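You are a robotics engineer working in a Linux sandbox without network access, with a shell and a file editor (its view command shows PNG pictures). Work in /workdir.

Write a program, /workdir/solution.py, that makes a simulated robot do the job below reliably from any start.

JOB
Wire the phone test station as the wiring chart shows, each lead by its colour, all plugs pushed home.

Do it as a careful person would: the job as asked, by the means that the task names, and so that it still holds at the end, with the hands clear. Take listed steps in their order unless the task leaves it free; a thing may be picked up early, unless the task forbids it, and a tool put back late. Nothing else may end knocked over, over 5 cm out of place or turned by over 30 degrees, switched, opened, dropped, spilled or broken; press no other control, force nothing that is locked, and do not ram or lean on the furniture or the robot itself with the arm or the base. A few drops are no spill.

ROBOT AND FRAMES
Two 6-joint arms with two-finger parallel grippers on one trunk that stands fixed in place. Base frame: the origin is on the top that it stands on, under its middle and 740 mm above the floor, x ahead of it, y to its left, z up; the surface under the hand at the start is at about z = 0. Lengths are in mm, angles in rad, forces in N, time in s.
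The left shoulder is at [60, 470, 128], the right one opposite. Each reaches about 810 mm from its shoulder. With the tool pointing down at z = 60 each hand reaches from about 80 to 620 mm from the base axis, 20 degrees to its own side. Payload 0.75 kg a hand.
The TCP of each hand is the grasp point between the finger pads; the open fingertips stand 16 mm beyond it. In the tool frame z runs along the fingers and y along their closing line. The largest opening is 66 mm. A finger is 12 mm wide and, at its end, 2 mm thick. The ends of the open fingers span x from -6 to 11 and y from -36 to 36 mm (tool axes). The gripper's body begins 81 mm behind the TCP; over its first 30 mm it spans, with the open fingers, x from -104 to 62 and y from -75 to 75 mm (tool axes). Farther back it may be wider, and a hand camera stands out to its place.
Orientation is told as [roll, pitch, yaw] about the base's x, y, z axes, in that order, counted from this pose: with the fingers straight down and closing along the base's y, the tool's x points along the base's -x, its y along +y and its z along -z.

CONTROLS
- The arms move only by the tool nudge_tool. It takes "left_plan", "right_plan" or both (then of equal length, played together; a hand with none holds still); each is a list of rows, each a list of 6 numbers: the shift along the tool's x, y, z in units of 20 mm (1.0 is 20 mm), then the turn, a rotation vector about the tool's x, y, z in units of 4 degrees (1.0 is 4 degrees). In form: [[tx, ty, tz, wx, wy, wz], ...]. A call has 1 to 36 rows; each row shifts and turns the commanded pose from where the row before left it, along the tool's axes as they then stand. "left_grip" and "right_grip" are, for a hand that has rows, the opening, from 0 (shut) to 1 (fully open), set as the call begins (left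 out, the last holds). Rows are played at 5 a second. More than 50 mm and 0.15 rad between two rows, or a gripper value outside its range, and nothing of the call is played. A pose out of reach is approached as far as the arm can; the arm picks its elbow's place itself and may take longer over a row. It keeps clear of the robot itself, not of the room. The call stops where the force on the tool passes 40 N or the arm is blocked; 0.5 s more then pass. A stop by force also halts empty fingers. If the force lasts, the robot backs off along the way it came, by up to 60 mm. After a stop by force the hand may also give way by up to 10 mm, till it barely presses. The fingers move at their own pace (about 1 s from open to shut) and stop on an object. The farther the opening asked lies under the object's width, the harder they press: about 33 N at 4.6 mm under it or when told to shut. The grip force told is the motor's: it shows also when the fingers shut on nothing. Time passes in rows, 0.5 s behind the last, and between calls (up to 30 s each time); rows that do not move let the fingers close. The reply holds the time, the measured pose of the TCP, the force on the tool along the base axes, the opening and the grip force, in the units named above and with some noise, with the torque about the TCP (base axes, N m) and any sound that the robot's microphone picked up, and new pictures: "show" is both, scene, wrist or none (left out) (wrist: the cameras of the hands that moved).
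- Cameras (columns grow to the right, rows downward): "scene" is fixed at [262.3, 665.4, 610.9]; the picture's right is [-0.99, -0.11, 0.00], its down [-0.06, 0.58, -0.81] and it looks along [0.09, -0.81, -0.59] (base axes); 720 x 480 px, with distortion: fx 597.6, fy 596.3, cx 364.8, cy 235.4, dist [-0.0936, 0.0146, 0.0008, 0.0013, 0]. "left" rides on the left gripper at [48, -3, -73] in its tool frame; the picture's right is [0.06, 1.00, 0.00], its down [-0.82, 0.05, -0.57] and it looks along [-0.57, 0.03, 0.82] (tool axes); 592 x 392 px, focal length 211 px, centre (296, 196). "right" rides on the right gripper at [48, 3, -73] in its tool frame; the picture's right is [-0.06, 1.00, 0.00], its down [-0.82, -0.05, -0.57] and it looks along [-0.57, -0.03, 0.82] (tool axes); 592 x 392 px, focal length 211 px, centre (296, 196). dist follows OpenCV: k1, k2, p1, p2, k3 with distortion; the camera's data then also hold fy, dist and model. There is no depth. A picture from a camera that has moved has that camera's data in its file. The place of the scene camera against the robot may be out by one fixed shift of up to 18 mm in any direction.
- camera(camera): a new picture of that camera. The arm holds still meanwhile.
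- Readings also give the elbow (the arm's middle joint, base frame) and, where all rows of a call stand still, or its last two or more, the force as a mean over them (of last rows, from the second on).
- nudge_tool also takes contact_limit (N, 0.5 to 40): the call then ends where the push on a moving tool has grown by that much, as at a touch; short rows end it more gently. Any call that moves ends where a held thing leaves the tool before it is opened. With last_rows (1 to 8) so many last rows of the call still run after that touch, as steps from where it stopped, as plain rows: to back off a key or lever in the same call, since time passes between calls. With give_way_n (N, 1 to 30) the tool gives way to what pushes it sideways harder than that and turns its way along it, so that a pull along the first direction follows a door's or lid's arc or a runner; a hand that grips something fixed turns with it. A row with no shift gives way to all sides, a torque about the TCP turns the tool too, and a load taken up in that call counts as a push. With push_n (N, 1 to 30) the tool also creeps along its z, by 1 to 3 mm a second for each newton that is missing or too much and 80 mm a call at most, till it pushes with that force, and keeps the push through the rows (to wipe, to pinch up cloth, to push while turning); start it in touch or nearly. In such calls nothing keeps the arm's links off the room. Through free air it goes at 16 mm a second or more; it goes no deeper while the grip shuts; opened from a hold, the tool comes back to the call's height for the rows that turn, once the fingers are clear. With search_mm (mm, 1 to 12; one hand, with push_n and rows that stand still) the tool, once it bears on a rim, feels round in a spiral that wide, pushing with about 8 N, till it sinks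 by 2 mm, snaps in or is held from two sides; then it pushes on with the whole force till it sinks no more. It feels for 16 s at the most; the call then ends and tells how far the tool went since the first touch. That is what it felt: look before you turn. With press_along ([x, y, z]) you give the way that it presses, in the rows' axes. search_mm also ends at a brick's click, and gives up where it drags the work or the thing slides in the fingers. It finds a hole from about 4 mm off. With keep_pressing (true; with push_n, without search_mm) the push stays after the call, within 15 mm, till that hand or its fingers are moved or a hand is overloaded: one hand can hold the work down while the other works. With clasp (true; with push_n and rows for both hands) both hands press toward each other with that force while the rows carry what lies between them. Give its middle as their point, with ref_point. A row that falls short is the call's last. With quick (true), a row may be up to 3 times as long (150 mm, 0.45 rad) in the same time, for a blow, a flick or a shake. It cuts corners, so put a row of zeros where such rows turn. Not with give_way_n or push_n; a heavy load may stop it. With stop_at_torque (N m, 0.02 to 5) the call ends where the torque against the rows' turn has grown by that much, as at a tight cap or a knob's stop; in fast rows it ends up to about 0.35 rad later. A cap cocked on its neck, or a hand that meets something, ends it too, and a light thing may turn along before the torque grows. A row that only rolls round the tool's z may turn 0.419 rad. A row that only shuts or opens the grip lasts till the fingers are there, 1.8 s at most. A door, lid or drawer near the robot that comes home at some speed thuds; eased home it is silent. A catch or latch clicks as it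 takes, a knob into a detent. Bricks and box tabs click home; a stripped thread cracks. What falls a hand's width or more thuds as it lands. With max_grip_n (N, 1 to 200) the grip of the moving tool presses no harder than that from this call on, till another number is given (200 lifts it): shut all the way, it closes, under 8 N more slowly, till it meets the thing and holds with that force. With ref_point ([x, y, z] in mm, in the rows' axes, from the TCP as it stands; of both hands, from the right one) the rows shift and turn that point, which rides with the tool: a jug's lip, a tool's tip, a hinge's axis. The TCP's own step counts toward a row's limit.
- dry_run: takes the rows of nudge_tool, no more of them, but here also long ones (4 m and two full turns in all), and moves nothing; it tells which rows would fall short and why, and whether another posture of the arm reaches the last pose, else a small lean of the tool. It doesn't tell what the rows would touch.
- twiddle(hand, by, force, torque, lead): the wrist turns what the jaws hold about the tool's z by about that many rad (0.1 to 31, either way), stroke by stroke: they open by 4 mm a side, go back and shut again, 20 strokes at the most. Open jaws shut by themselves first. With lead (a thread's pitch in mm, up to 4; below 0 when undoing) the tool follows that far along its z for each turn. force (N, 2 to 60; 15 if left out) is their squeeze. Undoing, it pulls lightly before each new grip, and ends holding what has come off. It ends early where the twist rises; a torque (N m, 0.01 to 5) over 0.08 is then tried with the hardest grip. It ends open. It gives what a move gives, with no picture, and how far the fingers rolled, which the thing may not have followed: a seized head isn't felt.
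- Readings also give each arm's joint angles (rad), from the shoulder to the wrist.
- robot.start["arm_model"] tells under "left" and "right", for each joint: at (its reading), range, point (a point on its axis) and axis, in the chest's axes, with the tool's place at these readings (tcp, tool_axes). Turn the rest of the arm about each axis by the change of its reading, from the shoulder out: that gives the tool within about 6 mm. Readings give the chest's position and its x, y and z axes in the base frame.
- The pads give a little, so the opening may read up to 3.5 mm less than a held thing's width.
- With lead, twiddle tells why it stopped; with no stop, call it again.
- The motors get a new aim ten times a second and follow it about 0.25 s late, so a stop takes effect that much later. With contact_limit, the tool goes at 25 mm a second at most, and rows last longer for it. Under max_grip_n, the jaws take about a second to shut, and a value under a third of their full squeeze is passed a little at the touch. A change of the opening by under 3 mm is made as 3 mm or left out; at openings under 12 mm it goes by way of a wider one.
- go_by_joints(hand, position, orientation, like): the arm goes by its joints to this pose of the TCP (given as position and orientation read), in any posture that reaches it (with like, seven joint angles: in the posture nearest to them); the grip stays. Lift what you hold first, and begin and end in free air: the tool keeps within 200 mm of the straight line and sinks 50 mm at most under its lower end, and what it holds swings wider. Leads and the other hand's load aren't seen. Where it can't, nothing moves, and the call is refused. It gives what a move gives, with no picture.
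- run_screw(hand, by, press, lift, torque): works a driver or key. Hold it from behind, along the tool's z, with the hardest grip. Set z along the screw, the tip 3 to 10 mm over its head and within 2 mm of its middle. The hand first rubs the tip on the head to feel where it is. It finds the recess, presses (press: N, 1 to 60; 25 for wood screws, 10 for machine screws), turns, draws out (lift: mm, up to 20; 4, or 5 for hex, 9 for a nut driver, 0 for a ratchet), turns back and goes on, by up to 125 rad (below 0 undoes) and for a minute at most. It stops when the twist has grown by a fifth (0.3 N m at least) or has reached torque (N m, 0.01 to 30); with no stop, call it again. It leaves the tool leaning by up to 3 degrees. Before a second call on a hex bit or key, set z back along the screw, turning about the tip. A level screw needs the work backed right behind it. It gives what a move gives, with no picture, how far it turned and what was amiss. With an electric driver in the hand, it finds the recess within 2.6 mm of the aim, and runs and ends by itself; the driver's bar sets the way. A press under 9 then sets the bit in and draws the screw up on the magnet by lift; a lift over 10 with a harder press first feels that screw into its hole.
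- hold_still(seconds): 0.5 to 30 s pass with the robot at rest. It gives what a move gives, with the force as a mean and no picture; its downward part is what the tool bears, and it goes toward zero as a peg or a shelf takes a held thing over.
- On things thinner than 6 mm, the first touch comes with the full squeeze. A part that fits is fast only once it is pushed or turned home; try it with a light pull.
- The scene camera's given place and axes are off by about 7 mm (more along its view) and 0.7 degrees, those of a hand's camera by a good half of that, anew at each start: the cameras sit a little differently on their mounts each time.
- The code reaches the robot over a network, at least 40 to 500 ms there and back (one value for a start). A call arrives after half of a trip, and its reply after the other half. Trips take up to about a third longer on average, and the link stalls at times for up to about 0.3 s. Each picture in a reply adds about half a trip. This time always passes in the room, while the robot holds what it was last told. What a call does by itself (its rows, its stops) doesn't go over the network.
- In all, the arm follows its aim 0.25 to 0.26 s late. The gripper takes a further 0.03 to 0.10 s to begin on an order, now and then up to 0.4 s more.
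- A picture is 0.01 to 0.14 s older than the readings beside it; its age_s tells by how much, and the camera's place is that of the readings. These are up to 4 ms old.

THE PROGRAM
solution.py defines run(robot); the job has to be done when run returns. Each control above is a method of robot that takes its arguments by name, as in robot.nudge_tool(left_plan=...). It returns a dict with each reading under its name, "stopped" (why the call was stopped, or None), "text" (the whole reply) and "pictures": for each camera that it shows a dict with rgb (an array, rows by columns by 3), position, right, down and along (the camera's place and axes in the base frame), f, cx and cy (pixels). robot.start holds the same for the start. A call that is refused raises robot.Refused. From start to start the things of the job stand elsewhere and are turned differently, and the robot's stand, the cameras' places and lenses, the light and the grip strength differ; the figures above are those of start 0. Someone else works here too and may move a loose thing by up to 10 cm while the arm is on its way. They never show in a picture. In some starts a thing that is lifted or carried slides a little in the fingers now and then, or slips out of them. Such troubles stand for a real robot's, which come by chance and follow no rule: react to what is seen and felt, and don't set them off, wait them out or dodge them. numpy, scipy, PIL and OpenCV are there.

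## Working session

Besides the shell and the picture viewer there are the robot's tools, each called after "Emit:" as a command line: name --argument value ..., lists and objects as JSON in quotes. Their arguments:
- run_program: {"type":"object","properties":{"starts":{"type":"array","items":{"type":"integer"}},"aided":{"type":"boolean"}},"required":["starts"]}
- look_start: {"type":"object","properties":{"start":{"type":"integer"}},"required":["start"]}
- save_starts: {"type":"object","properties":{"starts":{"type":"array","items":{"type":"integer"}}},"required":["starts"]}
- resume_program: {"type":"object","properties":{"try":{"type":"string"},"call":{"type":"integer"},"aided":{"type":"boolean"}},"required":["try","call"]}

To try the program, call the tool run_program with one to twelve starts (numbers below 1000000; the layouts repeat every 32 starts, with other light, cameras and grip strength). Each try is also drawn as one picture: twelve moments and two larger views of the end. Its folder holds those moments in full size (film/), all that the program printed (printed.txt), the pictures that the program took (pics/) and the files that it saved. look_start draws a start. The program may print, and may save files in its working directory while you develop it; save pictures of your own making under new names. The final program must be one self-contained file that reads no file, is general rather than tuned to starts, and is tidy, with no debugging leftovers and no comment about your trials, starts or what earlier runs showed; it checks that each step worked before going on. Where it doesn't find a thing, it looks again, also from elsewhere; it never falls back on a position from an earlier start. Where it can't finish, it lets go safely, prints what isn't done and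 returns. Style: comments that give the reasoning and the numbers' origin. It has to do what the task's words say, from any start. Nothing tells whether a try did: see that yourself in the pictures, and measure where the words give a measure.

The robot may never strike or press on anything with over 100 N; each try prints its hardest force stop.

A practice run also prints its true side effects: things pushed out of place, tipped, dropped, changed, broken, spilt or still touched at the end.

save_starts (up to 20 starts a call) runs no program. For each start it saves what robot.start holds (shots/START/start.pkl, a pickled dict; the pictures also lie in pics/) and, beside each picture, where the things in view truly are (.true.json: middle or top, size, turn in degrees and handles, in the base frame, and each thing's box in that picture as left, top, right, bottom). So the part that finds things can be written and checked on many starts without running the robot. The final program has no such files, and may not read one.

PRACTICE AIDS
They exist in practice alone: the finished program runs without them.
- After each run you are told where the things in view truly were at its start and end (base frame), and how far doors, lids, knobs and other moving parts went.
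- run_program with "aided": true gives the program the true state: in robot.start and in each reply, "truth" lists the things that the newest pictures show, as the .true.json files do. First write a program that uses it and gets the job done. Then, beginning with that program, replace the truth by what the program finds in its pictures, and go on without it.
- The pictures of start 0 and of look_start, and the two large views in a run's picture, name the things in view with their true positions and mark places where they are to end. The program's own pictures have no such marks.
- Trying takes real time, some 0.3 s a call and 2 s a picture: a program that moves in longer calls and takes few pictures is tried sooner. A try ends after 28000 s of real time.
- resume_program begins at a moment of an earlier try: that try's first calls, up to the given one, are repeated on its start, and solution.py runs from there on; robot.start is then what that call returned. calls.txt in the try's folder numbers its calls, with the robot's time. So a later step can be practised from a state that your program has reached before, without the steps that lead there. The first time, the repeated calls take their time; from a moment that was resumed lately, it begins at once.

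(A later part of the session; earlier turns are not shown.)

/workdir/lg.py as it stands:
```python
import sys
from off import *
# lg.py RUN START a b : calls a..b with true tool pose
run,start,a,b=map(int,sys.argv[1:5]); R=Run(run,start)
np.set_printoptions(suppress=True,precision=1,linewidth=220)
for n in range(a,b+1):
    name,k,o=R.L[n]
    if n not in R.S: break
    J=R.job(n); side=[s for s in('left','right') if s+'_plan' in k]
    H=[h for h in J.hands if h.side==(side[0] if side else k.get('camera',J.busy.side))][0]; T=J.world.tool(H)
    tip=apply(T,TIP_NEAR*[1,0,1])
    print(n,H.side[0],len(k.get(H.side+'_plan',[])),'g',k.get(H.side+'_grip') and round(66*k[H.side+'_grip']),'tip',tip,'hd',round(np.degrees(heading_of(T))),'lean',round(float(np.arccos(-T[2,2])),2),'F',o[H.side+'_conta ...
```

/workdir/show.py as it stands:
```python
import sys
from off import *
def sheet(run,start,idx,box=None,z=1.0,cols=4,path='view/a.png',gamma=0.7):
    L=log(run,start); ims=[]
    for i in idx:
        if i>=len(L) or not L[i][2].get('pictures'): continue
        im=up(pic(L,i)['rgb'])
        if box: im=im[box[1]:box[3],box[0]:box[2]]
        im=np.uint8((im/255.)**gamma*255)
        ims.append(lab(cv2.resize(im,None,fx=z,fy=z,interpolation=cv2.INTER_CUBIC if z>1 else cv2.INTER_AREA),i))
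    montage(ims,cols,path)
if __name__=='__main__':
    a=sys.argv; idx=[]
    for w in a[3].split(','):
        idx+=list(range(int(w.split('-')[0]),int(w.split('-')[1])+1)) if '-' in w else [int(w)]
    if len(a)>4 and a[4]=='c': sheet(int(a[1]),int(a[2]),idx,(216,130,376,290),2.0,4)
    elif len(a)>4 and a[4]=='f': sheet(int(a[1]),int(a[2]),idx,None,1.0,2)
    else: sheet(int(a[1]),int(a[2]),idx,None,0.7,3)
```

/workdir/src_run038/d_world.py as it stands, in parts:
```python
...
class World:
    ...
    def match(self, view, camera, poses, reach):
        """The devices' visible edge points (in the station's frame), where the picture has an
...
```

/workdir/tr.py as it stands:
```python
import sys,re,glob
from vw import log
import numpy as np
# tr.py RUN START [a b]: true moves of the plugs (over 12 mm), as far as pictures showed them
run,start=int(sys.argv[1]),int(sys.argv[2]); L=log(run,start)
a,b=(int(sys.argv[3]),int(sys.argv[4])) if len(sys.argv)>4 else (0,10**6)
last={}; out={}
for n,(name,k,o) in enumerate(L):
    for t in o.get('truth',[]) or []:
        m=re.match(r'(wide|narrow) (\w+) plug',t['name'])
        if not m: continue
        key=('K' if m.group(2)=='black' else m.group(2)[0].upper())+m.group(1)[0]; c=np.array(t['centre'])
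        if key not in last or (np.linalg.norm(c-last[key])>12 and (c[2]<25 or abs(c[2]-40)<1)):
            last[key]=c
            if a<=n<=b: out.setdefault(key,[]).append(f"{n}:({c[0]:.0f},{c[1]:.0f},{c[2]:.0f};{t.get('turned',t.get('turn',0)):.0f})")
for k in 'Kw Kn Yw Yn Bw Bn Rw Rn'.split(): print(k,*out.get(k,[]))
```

```bash
cd /workdir && python3 sm.py 030 48 | fold -w 230; python3 sm.py 029 36 | fold -w 230; python3 show.py 038 152 179,233,296,308,371,387,402,447,543,552,598,615; grep -n "" runs/038_start152/notes.txt | sed -n '/233 black/,/371 red/p' | grep -v "down\|nose\|wiggle" | cut -c1-150 | head -120
```

```text
== 48 | S | PASS blue red -278| 23 B>IN c0 P shift| 41 B>POWER c0 !50 stopped in row 4 (right hand): the| 53 B>POWER c0 +| 79 R>OUT c0 +| PASS black yellow 14| 106 K>pink c0 - +| 146 K>PHONE c0 P shift| 166 Y>READER c0 !176 stoppe
d in row 6 (left hand): the| 179 Y>READER c0 +| 203 Y>battery c0 +| 228 K>PHONE c0 +| 256 R>green c3 shift-CABLE w2.5| 271 R>green c144 w2.2 !280 the fingers are 2.2 mm apart on| 283 R>green c130 shift-CABLE w3.2| 298 R>green c0 w
13.5 !306 the fingers are 13.5 mm apart on| 309 R>green c0 shift w13.5 !319 the fingers are 13.5 mm apart on| 322 R>green c0 shift-CABLE w1.8| 339 R>green c0 w7.0| 352 R>green c0 w7.0| 372 B>IN c0 shift-CABLE w2.5| 389 B>IN c0 w7.
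0| 402 B>IN c62 w7.0| 416 B>IN c4 w7.0| 430 B>IN c0 w7.0| 445 B>IN c79 w7.0| 458 B>IN c19 w7.0| 473 B>IN c8 w7.0| I 490 PHONE 0.51 0.3 1| I 491 PHONE 0.58 0.2 1| I 493 pink 0.84 1.5 -1| 498 R>green c12 w7.0| 515 R>green c1 w7.0| 5
29 R>green c10 w7.0| 545 R>green c0 w13.2
== 36 | S blue/yellow| PASS blue red -275| 22 B>IN c0 P shift| 44 B>POWER c0 P shift| 63 R>OUT c0 +| PASS black yellow 18| 93 K>pink c0 +| 118 K>PHONE c58 P shift| 137 Y>READER c0 +| 161 Y>battery c0 +| 186 K>PHONE c0 - - - !234 t
he plug sits too askew in the| 238 K>PHONE c0 !241 something is in the fingers' way| 244 K>PHONE c0 shift !248 something is in the fingers' way| 251 K>PHONE c0 shift-CABLE w2.2| 263 K>PHONE c0 !267 the plug isn't between the finge
rs| 270 K>PHONE c0 shift w8.0| 285 K>PHONE c0 w8.0| 302 K>PHONE c0 w8.0| 318 R>green c0 +| 345 B>POWER c29 +| 374 B>IN c0 +| 411 K>PHONE c0 !414 something is in the fingers' way| 417 K>PHONE c0 shift w8.0| 433 K>PHONE c0 w8.0| 447
 K>PHONE c0 !450 stopped in row 4 (left hand): the| 453 K>PHONE c0 shift w8.0| 467 K>PHONE c0 shift w8.0| 484 K>PHONE c0 !487 something is in the fingers' way| 490 K>PHONE c0 shift w8.0| 514 K>PHONE c0 w8.0 !568 left hand out of r
each, approached as !585 left hand out of reach, approached as
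247:233 black pink phone [302. -82.] 5 merit 0.98 crossed 0 ('right', 0.5) 
248:   pull 6
249:   hover 234 0.8 [ 0.5  0.2 -0.1  0.1  0.5  0. ] (149, 192)
250:   hover 237 0.68 [ 1.5 -0.6 -0.2 -0.6 -0.2 -0.3] (20, 33)
252:   shut 240 11.5 [-0.1 -1.   1. ] [-1.1 -1.6  5.3]
253:   free 241 164 0.0
254:   held 242 1.0 [-0.1  0.  -0.2  0.   2.2 -0.1]
255:   socket 243 0.97 (53, 68) [-0.2 -0.2]
256:   socket 244 0.95 (70, 85) [ 0.3 -0.1]
257:   peck (0, 0)
262:      load 249 [ 1.7 -0.   0.9] [-8.8 -1.6  0.5] None
264:   press 251  [1.6 1.7 0. ] [-1.6  1.   0.6]
265:   held 253 1.0 [-0.  -0.  -0.   0.   0.6  0. ]
266:   socket 254 0.96 (46, 68) [-0.1 -0.2]
267:   socket 255 0.95 (74, 86) [ 0.3 -0. ]
268:   peck (0, 0)
270:      load 257 [ 1.5 -0.3  0.9] [-8.7 -2.1  2.1] None
272:      push 9 [ 3.1 -0.4 -0.4] [-12.9  -5.    0.8]  None
273:      push 13 [ 4.9  0.  -0.7] [-15.4  -1.8  -0.3]  None
274:      push 17 [ 5.   0.2 -0.7] [-20.7  -1.8  -1.1]  None
275:      push 21 [ 7.9 -0.2 -0.8] [-22.5  -1.   -1.7] snap None
276:      push 27 [ 7.9 -0.7 -0.3] [-1.3 -2.  -0.2] snap stopped in row 4 (right hand): the arm was blocked; the comm
277:   press 264 snap [ 7.9 -0.7 -0.4] [-0.3 -0.2  1.2]
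278:   look 267 right [228. -96.] (53, 69)
279:      saw black wide [399. -37.] 60 0.32
280:   look 268 right [228. -96.] (56, 67)
281:   look 269 right [ 251. -119.] (65, 74)
282:      saw black wide [407. -34.] 22 0.39
283:   look 270 right [251.   6.] (71, 76)
284:      saw black wide [406. -39.] 75 0.35
285:      saw black narrow [408. -39.] 70 0.33
286:   look 271 right [ 131. -119.] (0, 0)
287:   look 272 right [ 251. -244.] (41, 52)
288:   look 273 right [131.   6.] (0, 0)
289:      saw black narrow [327. -50.] -96 0.35
290:      saw black wide [325. -49.] -102 0.31
291:   look 274 right [ 131. -244.] (0, 0)
292:   look 275 right [ 371. -119.] (88, 111)
293:   look 277 left [251. 131.] (52, 63)
294:      saw black wide [248. 377.] 176 0.42
295:      saw black wide [277. -31.] 125 0.35
296:      saw black wide [277. -31.] -81 0.33
297:      saw black narrow [274. -27.] -93 0.32
298:   look 278 left [371.   6.] (181, 185)
299:      saw black narrow [405. -37.] 60 0.39
300:      saw black wide [403. -38.] 63 0.39
301:      saw black wide [401. -37.] 63 0.36
302:   look 280 right [ 371. -244.] (103, 115)
303:   look 282 left [131. 131.] (0, 0)
304:   look 284 right [ 251. -369.] (24, 24)
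305:   look 285 right [ 131. -369.] (0, 0)
306:   look 287 left [371. 131.] (77, 102)
307:   look 289 right [ 371. -369.] (26, 26)
308:   look 291 left [251. 256.] (49, 60)
309:   look 292 left [131. 256.] (0, 0)
310:   look 293 left [371. 256.] (117, 137)
311:   look 294 left [251. 381.] (23, 24)
312:   look 295 left [131. 381.] (0, 0)
313:   look 296 left [371. 381.] (41, 43)
314:   shift grip right 0.05 [-70.   8.] 257.1 41
315:296 black stir it [405. -37.] STIR crossed 0
316:   cable 298 [-19.2  20.4   0.    0.    0.   -5.7]
317:   cable 299 [ 4.6 -6.   0.   0.   0.   0. ]
318:   cable 300 [-2.4  3.2  0.   0.   0.   0. ]
320:   shut 304 0.0 [ 0.8 -0.8  0.1] [-1.8 -2.7  2.1]
321:SETBACK 304 the fingers are 0.0 mm apart on a thing 3.5 mm wide
322:   look 307 right [ 324. -204.] (119, 143)
323:      saw red narrow [ 355. -243.] -10 0.82
324:   look 308 right [ 355. -243.] (105, 117)
325:      saw red narrow [ 355. -243.] -9 0.81
326:308 red green phone [ 355. -243.] -9 merit 0.81 crossed 145 ('right', 0.7) 
327:   pull 23
328:   hover 309 0.96 [-1.4  0.4 -0.1 -0.   0.7 -0.4] (104, 133)
329:   hover 312 0.99 [ 0.  -1.6 -0.6 -0.6  0.1 -1.2] (37, 43)
331:   shut 315 11.5 [1.3 0.8 0.2] [-0.7 -1.6  7.8]
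332:   free 316 160 0.0
333:   held 317 1.0 [ 0.7 -0.   0.3 -0.   2.2  0. ]
334:   socket 318 0.9 (50, 74) [ 0.1 -0.1]
335:   socket 319 0.48 (57, 80) None
336:   peck (0, 0)
338:      load 321 [-1.5  1.5 -0.2] [-10.5  -6.1   1.2] None
339:   press 322  [-1.5  1.3 -0.1] [-1.9 -1.4  1.5]
340:   held 324 1.0 [-0.1  0.   0.1  0.  -1.5 -0. ]
341:   socket 325 0.91 (59, 81) [0.2 0.1]
342:   socket 326 0.48 (58, 82) None
343:   peck (0, 0)
349:      load 332 [ 1.2  0.1 -0.2] [-5.2 -0.2  1.8] None
351:      push 9 [ 2.   0.3 -0.5] [-12.2  -2.3   1.5]  None
352:      push 13 [ 2.9  0.6 -0.6] [-16.9  -3.3   3.1]  None
353:      push 17 [ 3.   0.5 -0.8] [-19.7  -0.7   2.1]  None
354:      push 21 [ 3.4 -0.1 -0. ] [ 0.4 -1.3 -1. ]  stopped in row 4 (right hand): the arm was blocked; the comm
355:      push 25 [ 3.4 -0.1 -0.1] [ 2.3 -0.9 -1.5]  stopped in row 6 (right hand): the arm was blocked; the comm
356:      push 29 [ 4.9 -0.1 -0. ] [ 1.5 -2.5 -3.1]  stopped in row 5 (right hand): the arm was blocked; the comm
357:   press 340  [ 4.9 -0.   0. ] [ 1.4  2.3 -1.2]
358:   held 343 1.0 [-0.5  0.  -0.6  0.1  4.5 -0. ]
359:   socket 344 0.91 (56, 78) [ 0.4 -0. ]
360:   socket 345 0.41 (50, 71) None
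361:   peck (0, 1.1)
367:   held 351 1.0 [ 0.7  0.   0.8  0.  -3.  -0. ]
368:   socket 352 0.91 (54, 75) [0.1 0.1]
369:   socket 353 0.82 (49, 76) None
370:   peck (0, -1.1)
372:      load 355 [-2.1  2.  -1.5] [-8.4 -2.3  1. ] None
373:   press 356  [-2.5  0.3 -2.5] [-1.  -2.8 -0.1]
374:   held 358 1.0 [-3.1 -0.  -2.4  0.   1.1 -0. ]
375:   socket 359 0.9 (62, 85) [ 0.2 -0. ]
376:   socket 360 0.45 (65, 88) None
377:   peck [0.5 1.5]
379:      load 362 [-3.   3.7 -1.1] [-8.7 -3.4 -0.6] None
380:   press 363  [-2.9  3.7 -0.3] [-1.7 -3.8  0.6]
381:SETBACK 364 the plug doesn't go in
382:   look 371 left [426.  53.] (186, 213)
383:      saw red narrow [380.  49.] 33 0.84
384:371 red green phone [380.  49.] 33 merit 0.84 crossed 0 ('left', 0.5) 
```

View /workdir/view/a.png

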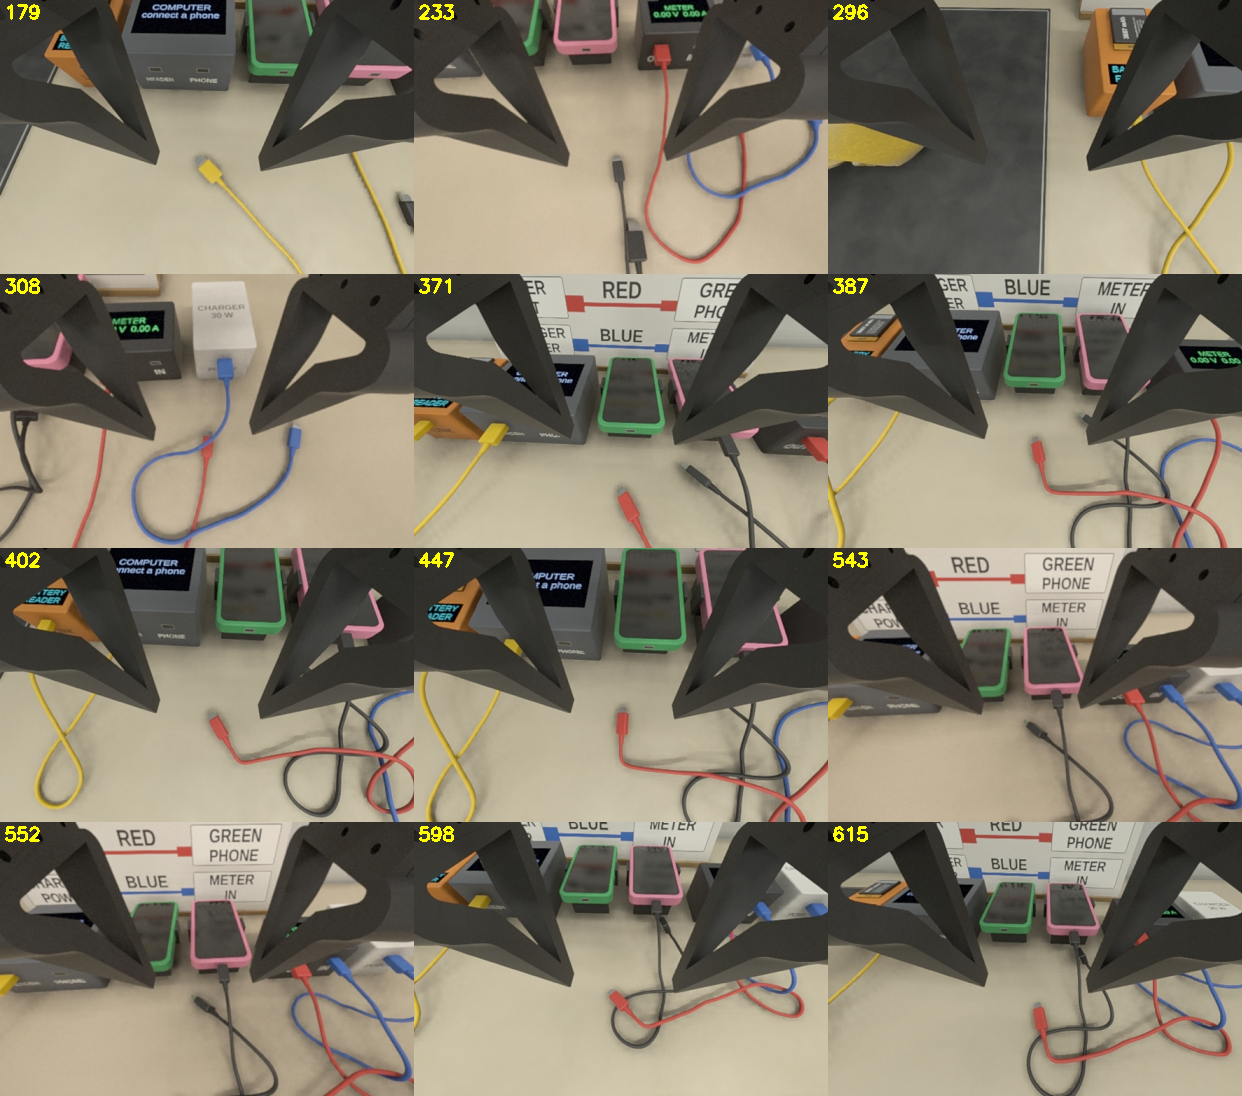

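```bash
cd /workdir && python3 - <<'E'
import glob,re
from collections import Counter
C=Counter(); S=Counter()
for f in sorted(glob.glob('runs/0*_start*/notes.txt')):
    run=int(f[5:8])
    if run not in (29,30,31,37,38): continue
    cur=None; first=True
    for l in open(f):
        m=re.match(r'(\d+) (yellow|black|red|blue) (.*?) \[',l)
        if m: cur=(m.group(1),m.group(2),m.group(3).split()[-1])
        if 'load' in l: first=True
        m=re.match(r'      push (\d+) (.*)',l)
        if m:
            if 'snap' in l and first and 'None [' not in l: S[int(m.group(1))]+=1; first=False
            if 'blocked' in l:
                C['snap' in l]+=1
                if 'snap' not in l: print(f[5:-10],cur,l.strip()[:110])
print(C,sorted(S.items()))
E
python3 lg.py 038 152 332 341 | cut -c1-260
```

```text
029_start36 ('186', 'black', 'PHONE') push 29 [11.7  1.9 -1.2] [-0.3  0.1  0.7]  stopped in row 4 (left hand): the arm was blocked (hand on s
029_start40 ('213', 'black', 'phone') push 21 [ 1.  -1.8  0.2] [ 1.5 -2.8 -0.1]  stopped in row 4 (left hand): the arm was blocked; the comma
030_start41 ('256', 'red', 'phone') push 29 [ 2.5 -0.1  0.8] [-0.2  0.7 -0.6]  stopped in row 4 (left hand): the arm was blocked; the comma
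030_start42 ('250', 'black', 'PHONE') push 25 [ 4.5 -0.2 -0.4] [ 1.5 -1.4  0.1]  stopped in row 4 (left hand): the arm was blocked; the comma
030_start42 ('250', 'black', 'PHONE') push 29 [ 4.8 -0.2 -0.3] [ 1.7 -1.1 -1.2]  stopped in row 5 (left hand): the arm was blocked; the comma
030_start42 ('250', 'black', 'PHONE') push 25 [ 7.  -0.1 -0.6] [0.9 0.1 1.2]  stopped in row 4 (left hand): the arm was blocked; the comma
031_start47 ('77', 'red', 'phone') push 21 [-0.3  2.5 -0.5] [ 0.4 -0.2  0.2]  stopped in row 4 (right hand): the arm was blocked; the comm
031_start47 ('77', 'red', 'phone') push 25 [-0.2  2.5 -0.8] [ 0.2  0.1 -0.6]  stopped in row 5 (right hand): the arm was blocked; the comm
031_start47 ('77', 'red', 'phone') push 29 [ 0.   2.1 -2.5] [-0.2  0.5  0.1]  stopped in row 5 (right hand): the arm was blocked; the comm
031_start48 ('86', 'black', 'phone') push 21 [ 0.7 -1.2  1.7] [-0.5  2.6  0.8]  stopped in row 4 (left hand): the arm was blocked; the comma
031_start48 ('86', 'black', 'phone') push 25 [ 0.8 -0.9  1.6] [-0.1  1.8  0.3]  stopped in row 5 (left hand): the arm was blocked; the comma
037_start104 ('193', 'red', 'OUT') push 29 [3.3 0.6 0.7] [-0.6 -0.3 -0.6]  stopped in row 4 (right hand): the arm was blocked; the comm
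037_start118 ('220', 'black', 'phone') push 21 [ 0.5 -2.1  0.3] [0.8 0.3 0.3]  stopped in row 4 (left hand): the arm was blocked; the comma
037_start118 ('220', 'black', 'phone') push 25 [ 0.5 -2.3  0.4] [-0.6 -0.5 -0.3]  stopped in row 5 (left hand): the arm was blocked; the comma
037_start118 ('220', 'black', 'phone') push 29 [ 0.5 -2.5  0.5] [ 0.6 -0.6  0.9]  stopped in row 5 (left hand): the arm was blocked; the comma
038_start139 ('116', 'black', 'phone') push 21 [ 3.5 -0.1  0.3] [0.6 1.1 1. ]  stopped in row 4 (left hand): the arm was blocked; the comma
038_start139 ('116', 'black', 'phone') push 25 [ 3.7 -0.   0.4] [-0.4  0.2 -0.1]  stopped in row 5 (left hand): the arm was blocked; the comma
038_start139 ('116', 'black', 'phone') push 29 [ 3.7 -0.1  0.4] [0.  1.  0.5]  stopped in row 5 (left hand): the arm was blocked; the comma
038_start139 ('116', 'black', 'phone') push 21 [3.  0.1 0.5] [ 0.2  0.5 -0.1]  stopped in row 4 (left hand): the arm was blocked; the comma
038_start139 ('116', 'black', 'phone') push 25 [4.2 0.3 0.4] [ 1.   0.4 -0.5]  stopped in row 5 (left hand): the arm was blocked; the comma
038_start152 ('308', 'red', 'phone') push 21 [ 3.4 -0.1 -0. ] [ 0.4 -1.3 -1. ]  stopped in row 4 (right hand): the arm was blocked; the comm
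038_start152 ('308', 'red', 'phone') push 25 [ 3.4 -0.1 -0.1] [ 2.3 -0.9 -1.5]  stopped in row 6 (right hand): the arm was blocked; the comm
038_start152 ('308', 'red', 'phone') push 29 [ 4.9 -0.1 -0. ] [ 1.5 -2.5 -3.1]  stopped in row 5 (right hand): the arm was blocked; the comm
Counter({True: 109, False: 23}) [(13, 75), (17, 226), (21, 143), (25, 19), (29, 5)]
332 r 9 g None tip [423.8  49.4  36.3] hd 0 lean 0.73 F [-5.2, -0.2, 1.8] w 11.5 24.2   
333 r 15 g None tip [424.   49.4  36.4] hd 0 lean 0.73 F [-9.3, -2.5, 1.7] w 11.5 23.3   
334 r 4 g None tip [424.6  49.6  36.1] hd 0 lean 0.73 F [-12.2, -2.3, 1.5] w 11.5 23.6   
335 r 4 g None tip [425.4  49.9  36. ] hd 0 lean 0.73 F [-16.9, -3.3, 3.1] w 11.5 24.2   
336 r 4 g None tip [425.6  49.8  35.8] hd 0 lean 0.73 F [-19.7, -0.7, 2.1] w 11.5 23.4   
337 r 4 g None tip [426.   49.2  36.5] hd 0 lean 0.73 F [0.4, -1.3, -1.0] w 11.5 24.2   stopped in row 4 (right hand): the arm was blocked; the commanded pose is now the measured one
338 r 6 g None tip [426.   49.1  36.4] hd 1 lean 0.73 F [2.3, -0.9, -1.5] w 11.5 23.6   stopped in row 6 (right hand): the arm was blocked; the commanded pose is now the measured one
339 r 6 g None tip [427.5  49.2  36.5] hd 0 lean 0.73 F [1.5, -2.5, -3.1] w 11.5 24.0   stopped in row 5 (right hand): the arm was blocked; the commanded pose is now the measured one
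340 r 5 g None tip [427.5  49.2  36.5] hd 0 lean 0.73 F [1.4, 2.3, -1.2] w 11.5 24.4   
341 r 5 g None tip [427.3  47.5  36.3] hd 1 lean 0.76 F [18.7, 21.5, -4.8] w 12.0 24.2   
```

```bash
cd /workdir && python3 tr.py 038 152 | fold -w 230; python3 show.py 038 152 146,162,163,233,234,241,242,243,253,267,270,278
```

```text
Kw 0:(360,269,5;0) 136:(352,230,9;0) 137:(331,204,6;0) 157:(212,-89,23;0) 159:(213,-91,8;0) 160:(227,-94,12;0) 242:(268,-68,17;0) 243:(308,-53,12;0) 244:(336,-52,11;0) 245:(352,-51,12;0) 248:(366,-47,13;0) 253:(315,-44,16;0) 254:(
351,-43,13;0) 255:(370,-40,13;0) 256:(385,-39,14;0) 302:(400,-37,13;0) 320:(407,-27,13;0) 559:(428,-73,13;0)
Kn 0:(317,214,4;0) 137:(323,-80,20;0) 139:(323,-82,5;0) 141:(330,-70,6;0) 156:(299,-82,5;0) 248:(417,-50,40;0)
Yw 0:(330,130,5;0) 193:(418,198,40;0)
Yn 0:(368,71,4;0) 32:(391,-29,16;0) 34:(394,-28,4;0) 193:(393,-16,4;0) 216:(421,284,40;0)
Bw 0:(363,-6,5;0) 61:(356,-39,15;0) 62:(365,-76,5;0) 63:(386,-111,5;0) 83:(418,-266,40;0) 91:(430,-265,40;0)
Bn 0:(397,-67,4;0) 62:(342,-334,20;0) 64:(345,-336,7;0) 106:(354,-344,4;0) 317:(281,-247,4;0) 320:(273,-236,4;0) 325:(260,-240,4;0) 342:(251,-231,4;0) 343:(241,-239,4;0) 348:(238,-227,4;0) 351:(227,-232,4;0) 358:(215,-228,4;0) 362
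:(217,-215,4;0) 368:(204,-220,4;0) 380:(211,-144,4;0) 384:(194,-144,4;0) 426:(197,-81,5;0) 441:(183,-87,4;0) 457:(172,-95,4;0) 504:(418,-188,40;0)
Rw 0:(286,-143,5;0) 106:(384,-142,40;0) 107:(404,-139,40;0) 108:(418,-141,40;0)
Rn 0:(321,-204,4;0) 106:(341,-210,4;0) 108:(347,-228,4;0) 109:(350,-241,4;0) 327:(418,51,40;0) 343:(327,48,40;0) 346:(421,53,40;0) 365:(374,53,19;0) 368:(374,51,7;0) 382:(367,100,23;0) 384:(358,107,8;0) 385:(368,41,7;0) 399:(346,8
9,18;0) 400:(338,85,6;0) 413:(361,55,21;0) 415:(359,54,7;0) 427:(332,92,24;0) 429:(338,102,18;0) 430:(337,111,7;0) 442:(359,69,24;0) 445:(362,73,7;0) 459:(360,36,22;0) 461:(363,45,7;0) 472:(330,88,24;0) 476:(329,92,7;0) 500:(308,-
1,8;0) 612:(336,0,22;0) 613:(329,-7,6;0)
```

View /workdir/view/a.png

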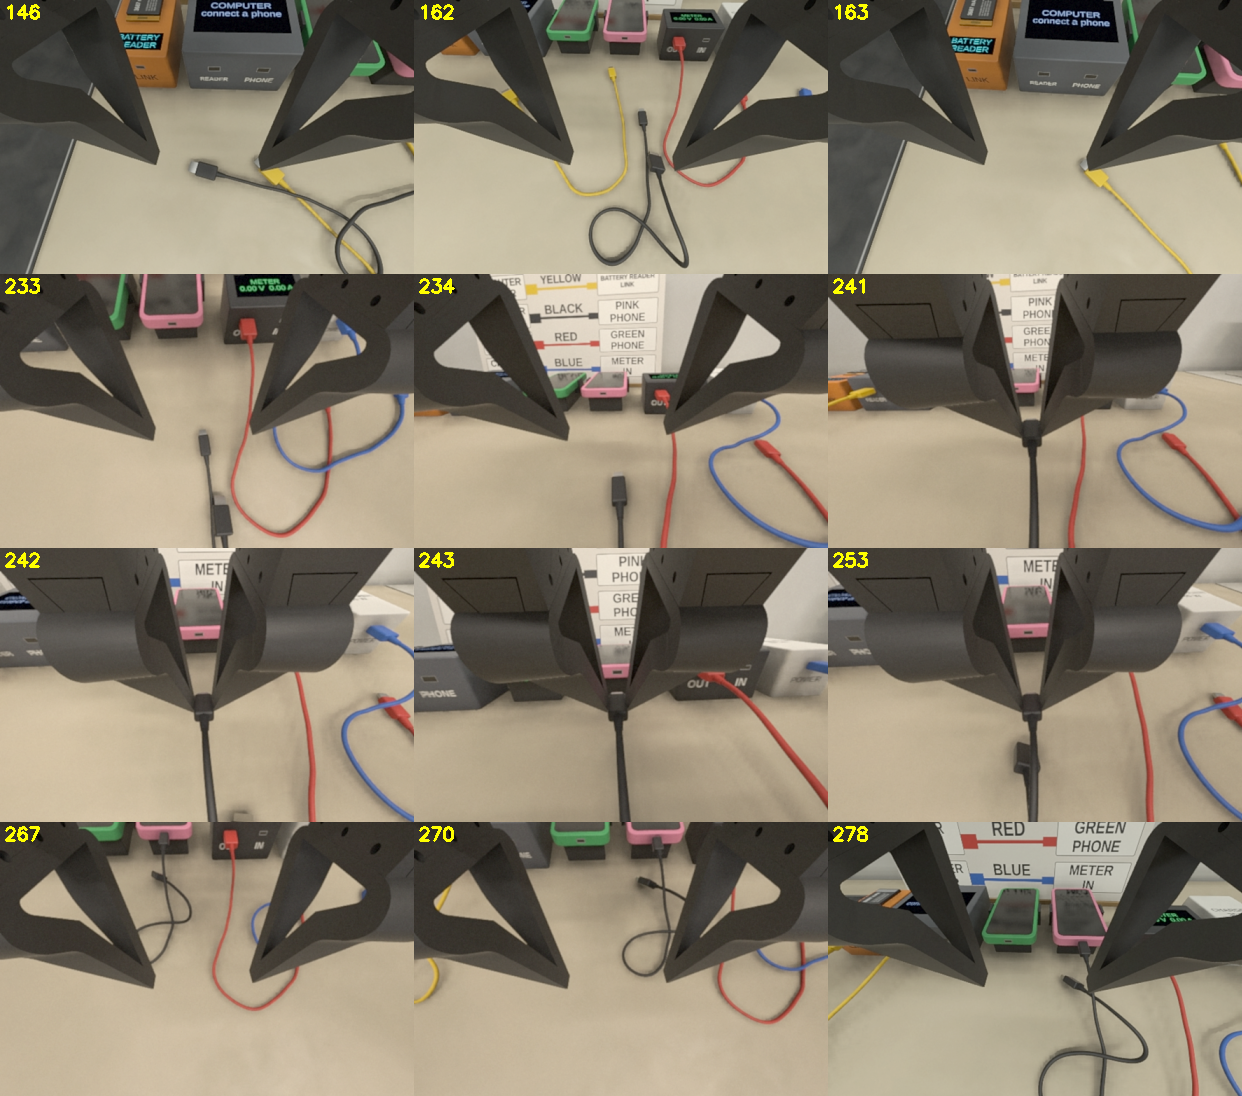

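```bash
cd /workdir && grep -n "" runs/038_start152/notes.txt | sed -n '/543 black/,/598 red/p' | grep -v "look\|saw" | cut -c1-150 | head -30; python3 show.py 038 152 543,544,545,546,553,554 f; python3 lg.py 038 152 544 550 | cut -c1-200
```

```text
532:543 black computer PHONE [410. -25.] 47 merit 0.5 crossed 0 None 
533:   shift grip right 0.05 [-84.  -0.] 258.4 41
534:   cable 544 [-8.3  8.7  0.   0.   0.  -5.7]
535:   cable 545 [ 2.5 -3.1  0.   0.   0.   0. ]
536:   down [-0.1  0.5  0.8] [-0.6 -0.1  7.7]
537:   shut 549 0.0 [ 1.6 -1.9  0.9] [ 0.2 -1.8  8. ]
538:SETBACK 549 the fingers are 0.0 mm apart on a thing 3.5 mm wide
541:552 black computer PHONE [410. -27.] 48 merit 0.51 crossed 0 None 
542:   shift grip right 0.05 [-96.   4.] 259.6 41
543:   cable 553 [ -7.1   9.7   0.    0.    0.  -17.1]
544:   cable 554 [  1.3  -3.8   0.    0.    0.  -11.4]
545:   cable 555 [ 0.1 -0.5  0.   0.   0.   0. ]
546:   down [-0.   1.2  0.8] [-1.1 -0.5  3.9]
547:   shut 559 0.0 [ 1.2 -2.1  0.7] [-2.2 -3.8  7.2]
548:SETBACK 559 the fingers are 0.0 mm apart on a thing 3.5 mm wide
555:      relabel wide
595:598 red green phone [314.  -5.] 46 merit 0.88 crossed 44 ('left', 0.38) 
544 r 11 g 66 tip [362.1 -80.2  55.1] hd 44 lean 0.05 F [0.0, -0.2, 1.3] w 66.0 0.1 P  
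545 r 6 g 16 tip [350.4 -71.3  54.2] hd 38 lean 0.05 F [1.3, 0.2, -0.5] w 16.1 0.0 P  
546 r 5 g 16 tip [352.7 -75.3  50.8] hd 38 lean 0.05 F [1.1, 1.9, 0.3] w 16.1 0.0 P  
547 r 5 g None tip [353.3 -73.8   7.1] hd 38 lean 0.05 F [-0.1, 1.0, 1.4] w 16.1 0.1   
548 r 3 g None tip [352.3 -74.4   0.4] hd 38 lean 0.05 F [-0.6, -0.1, 7.7] w 16.1 0.3   
549 r 5 g 0.0 tip [354.  -76.8   0.5] hd 38 lean 0.05 F [0.7, -2.1, 7.7] w 0.0 22.0   
550 r 3 g 12 tip [350.9 -72.2   0.6] hd 38 lean 0.05 F [-0.2, 0.5, 9.0] w 12.0 0.0   
```

View /workdir/view/a.png

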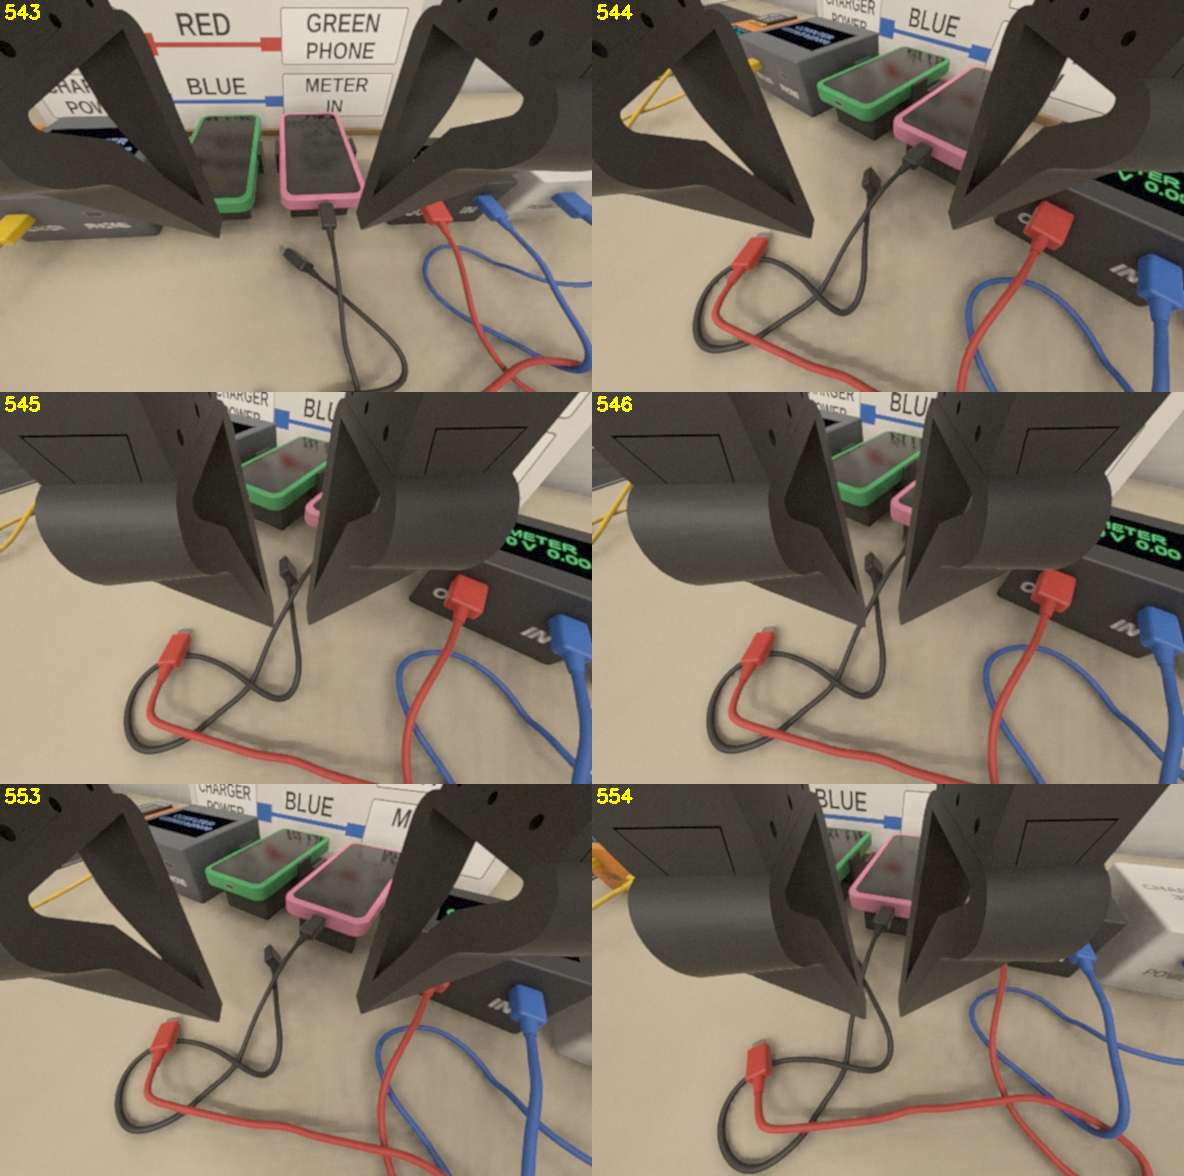

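```bash
cd /workdir; diff -rq src src_run038
sed -n 1,200p src/d_world.py | grep -n "def \|class "
```

```text
5:class World:
15:    def __init__(self, hands):
22:    def station(self):
25:    def devices(self):
28:    def tool(self, hand, q=None):
33:    def camera(self, hand):
36:    def reading(self, hand, pose, q):
42:    def catch_up(self, hand):
54:    def match(self, view, camera, poses, reach):
71:    def rough_places(self, view, camera):
107:    def equations(self, hand, view, spots, targets, normals):
119:    def observe(self, hand, view, reaches=(6, 4, 3, 2, 2), rough=None, least=0.5):
141:    def pin(self, hand, view, spot, pixel):
147:    def survey(self, hand, view):
```

```bash
cd /workdir && ls runs/038_start140/film | head -20; python3 - <<'E'
import cv2,glob,numpy as np
fs=sorted(glob.glob('/workdir/runs/038_start140/film/*.png'))
ims=[cv2.imread(f) for f in fs]
print([i.shape for i in ims])
a=cv2.imread('/workdir/start0/pics/000_scene.png')
sel=[cv2.resize(i,(720,480)) for i in (a,ims[6],ims[8],ims[10])]
cv2.imwrite('/workdir/view/a.png',np.vstack([np.hstack(sel[:2]),np.hstack(sel[2:])]))
E
```

```text
00_0s.png
01_38s.png
02_87s.png
03_125s.png
04_208s.png
05_288s.png
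06_454s.png
07_623s.png
08_767s.png
09_898s.png
10_1111s.png
11_1238s.png
[(400, 640, 3), (400, 640, 3), (400, 640, 3), (400, 640, 3), (400, 640, 3), (400, 640, 3), (400, 640, 3), (400, 640, 3), (400, 640, 3), (400, 640, 3), (400, 640, 3), (400, 640, 3)]
```

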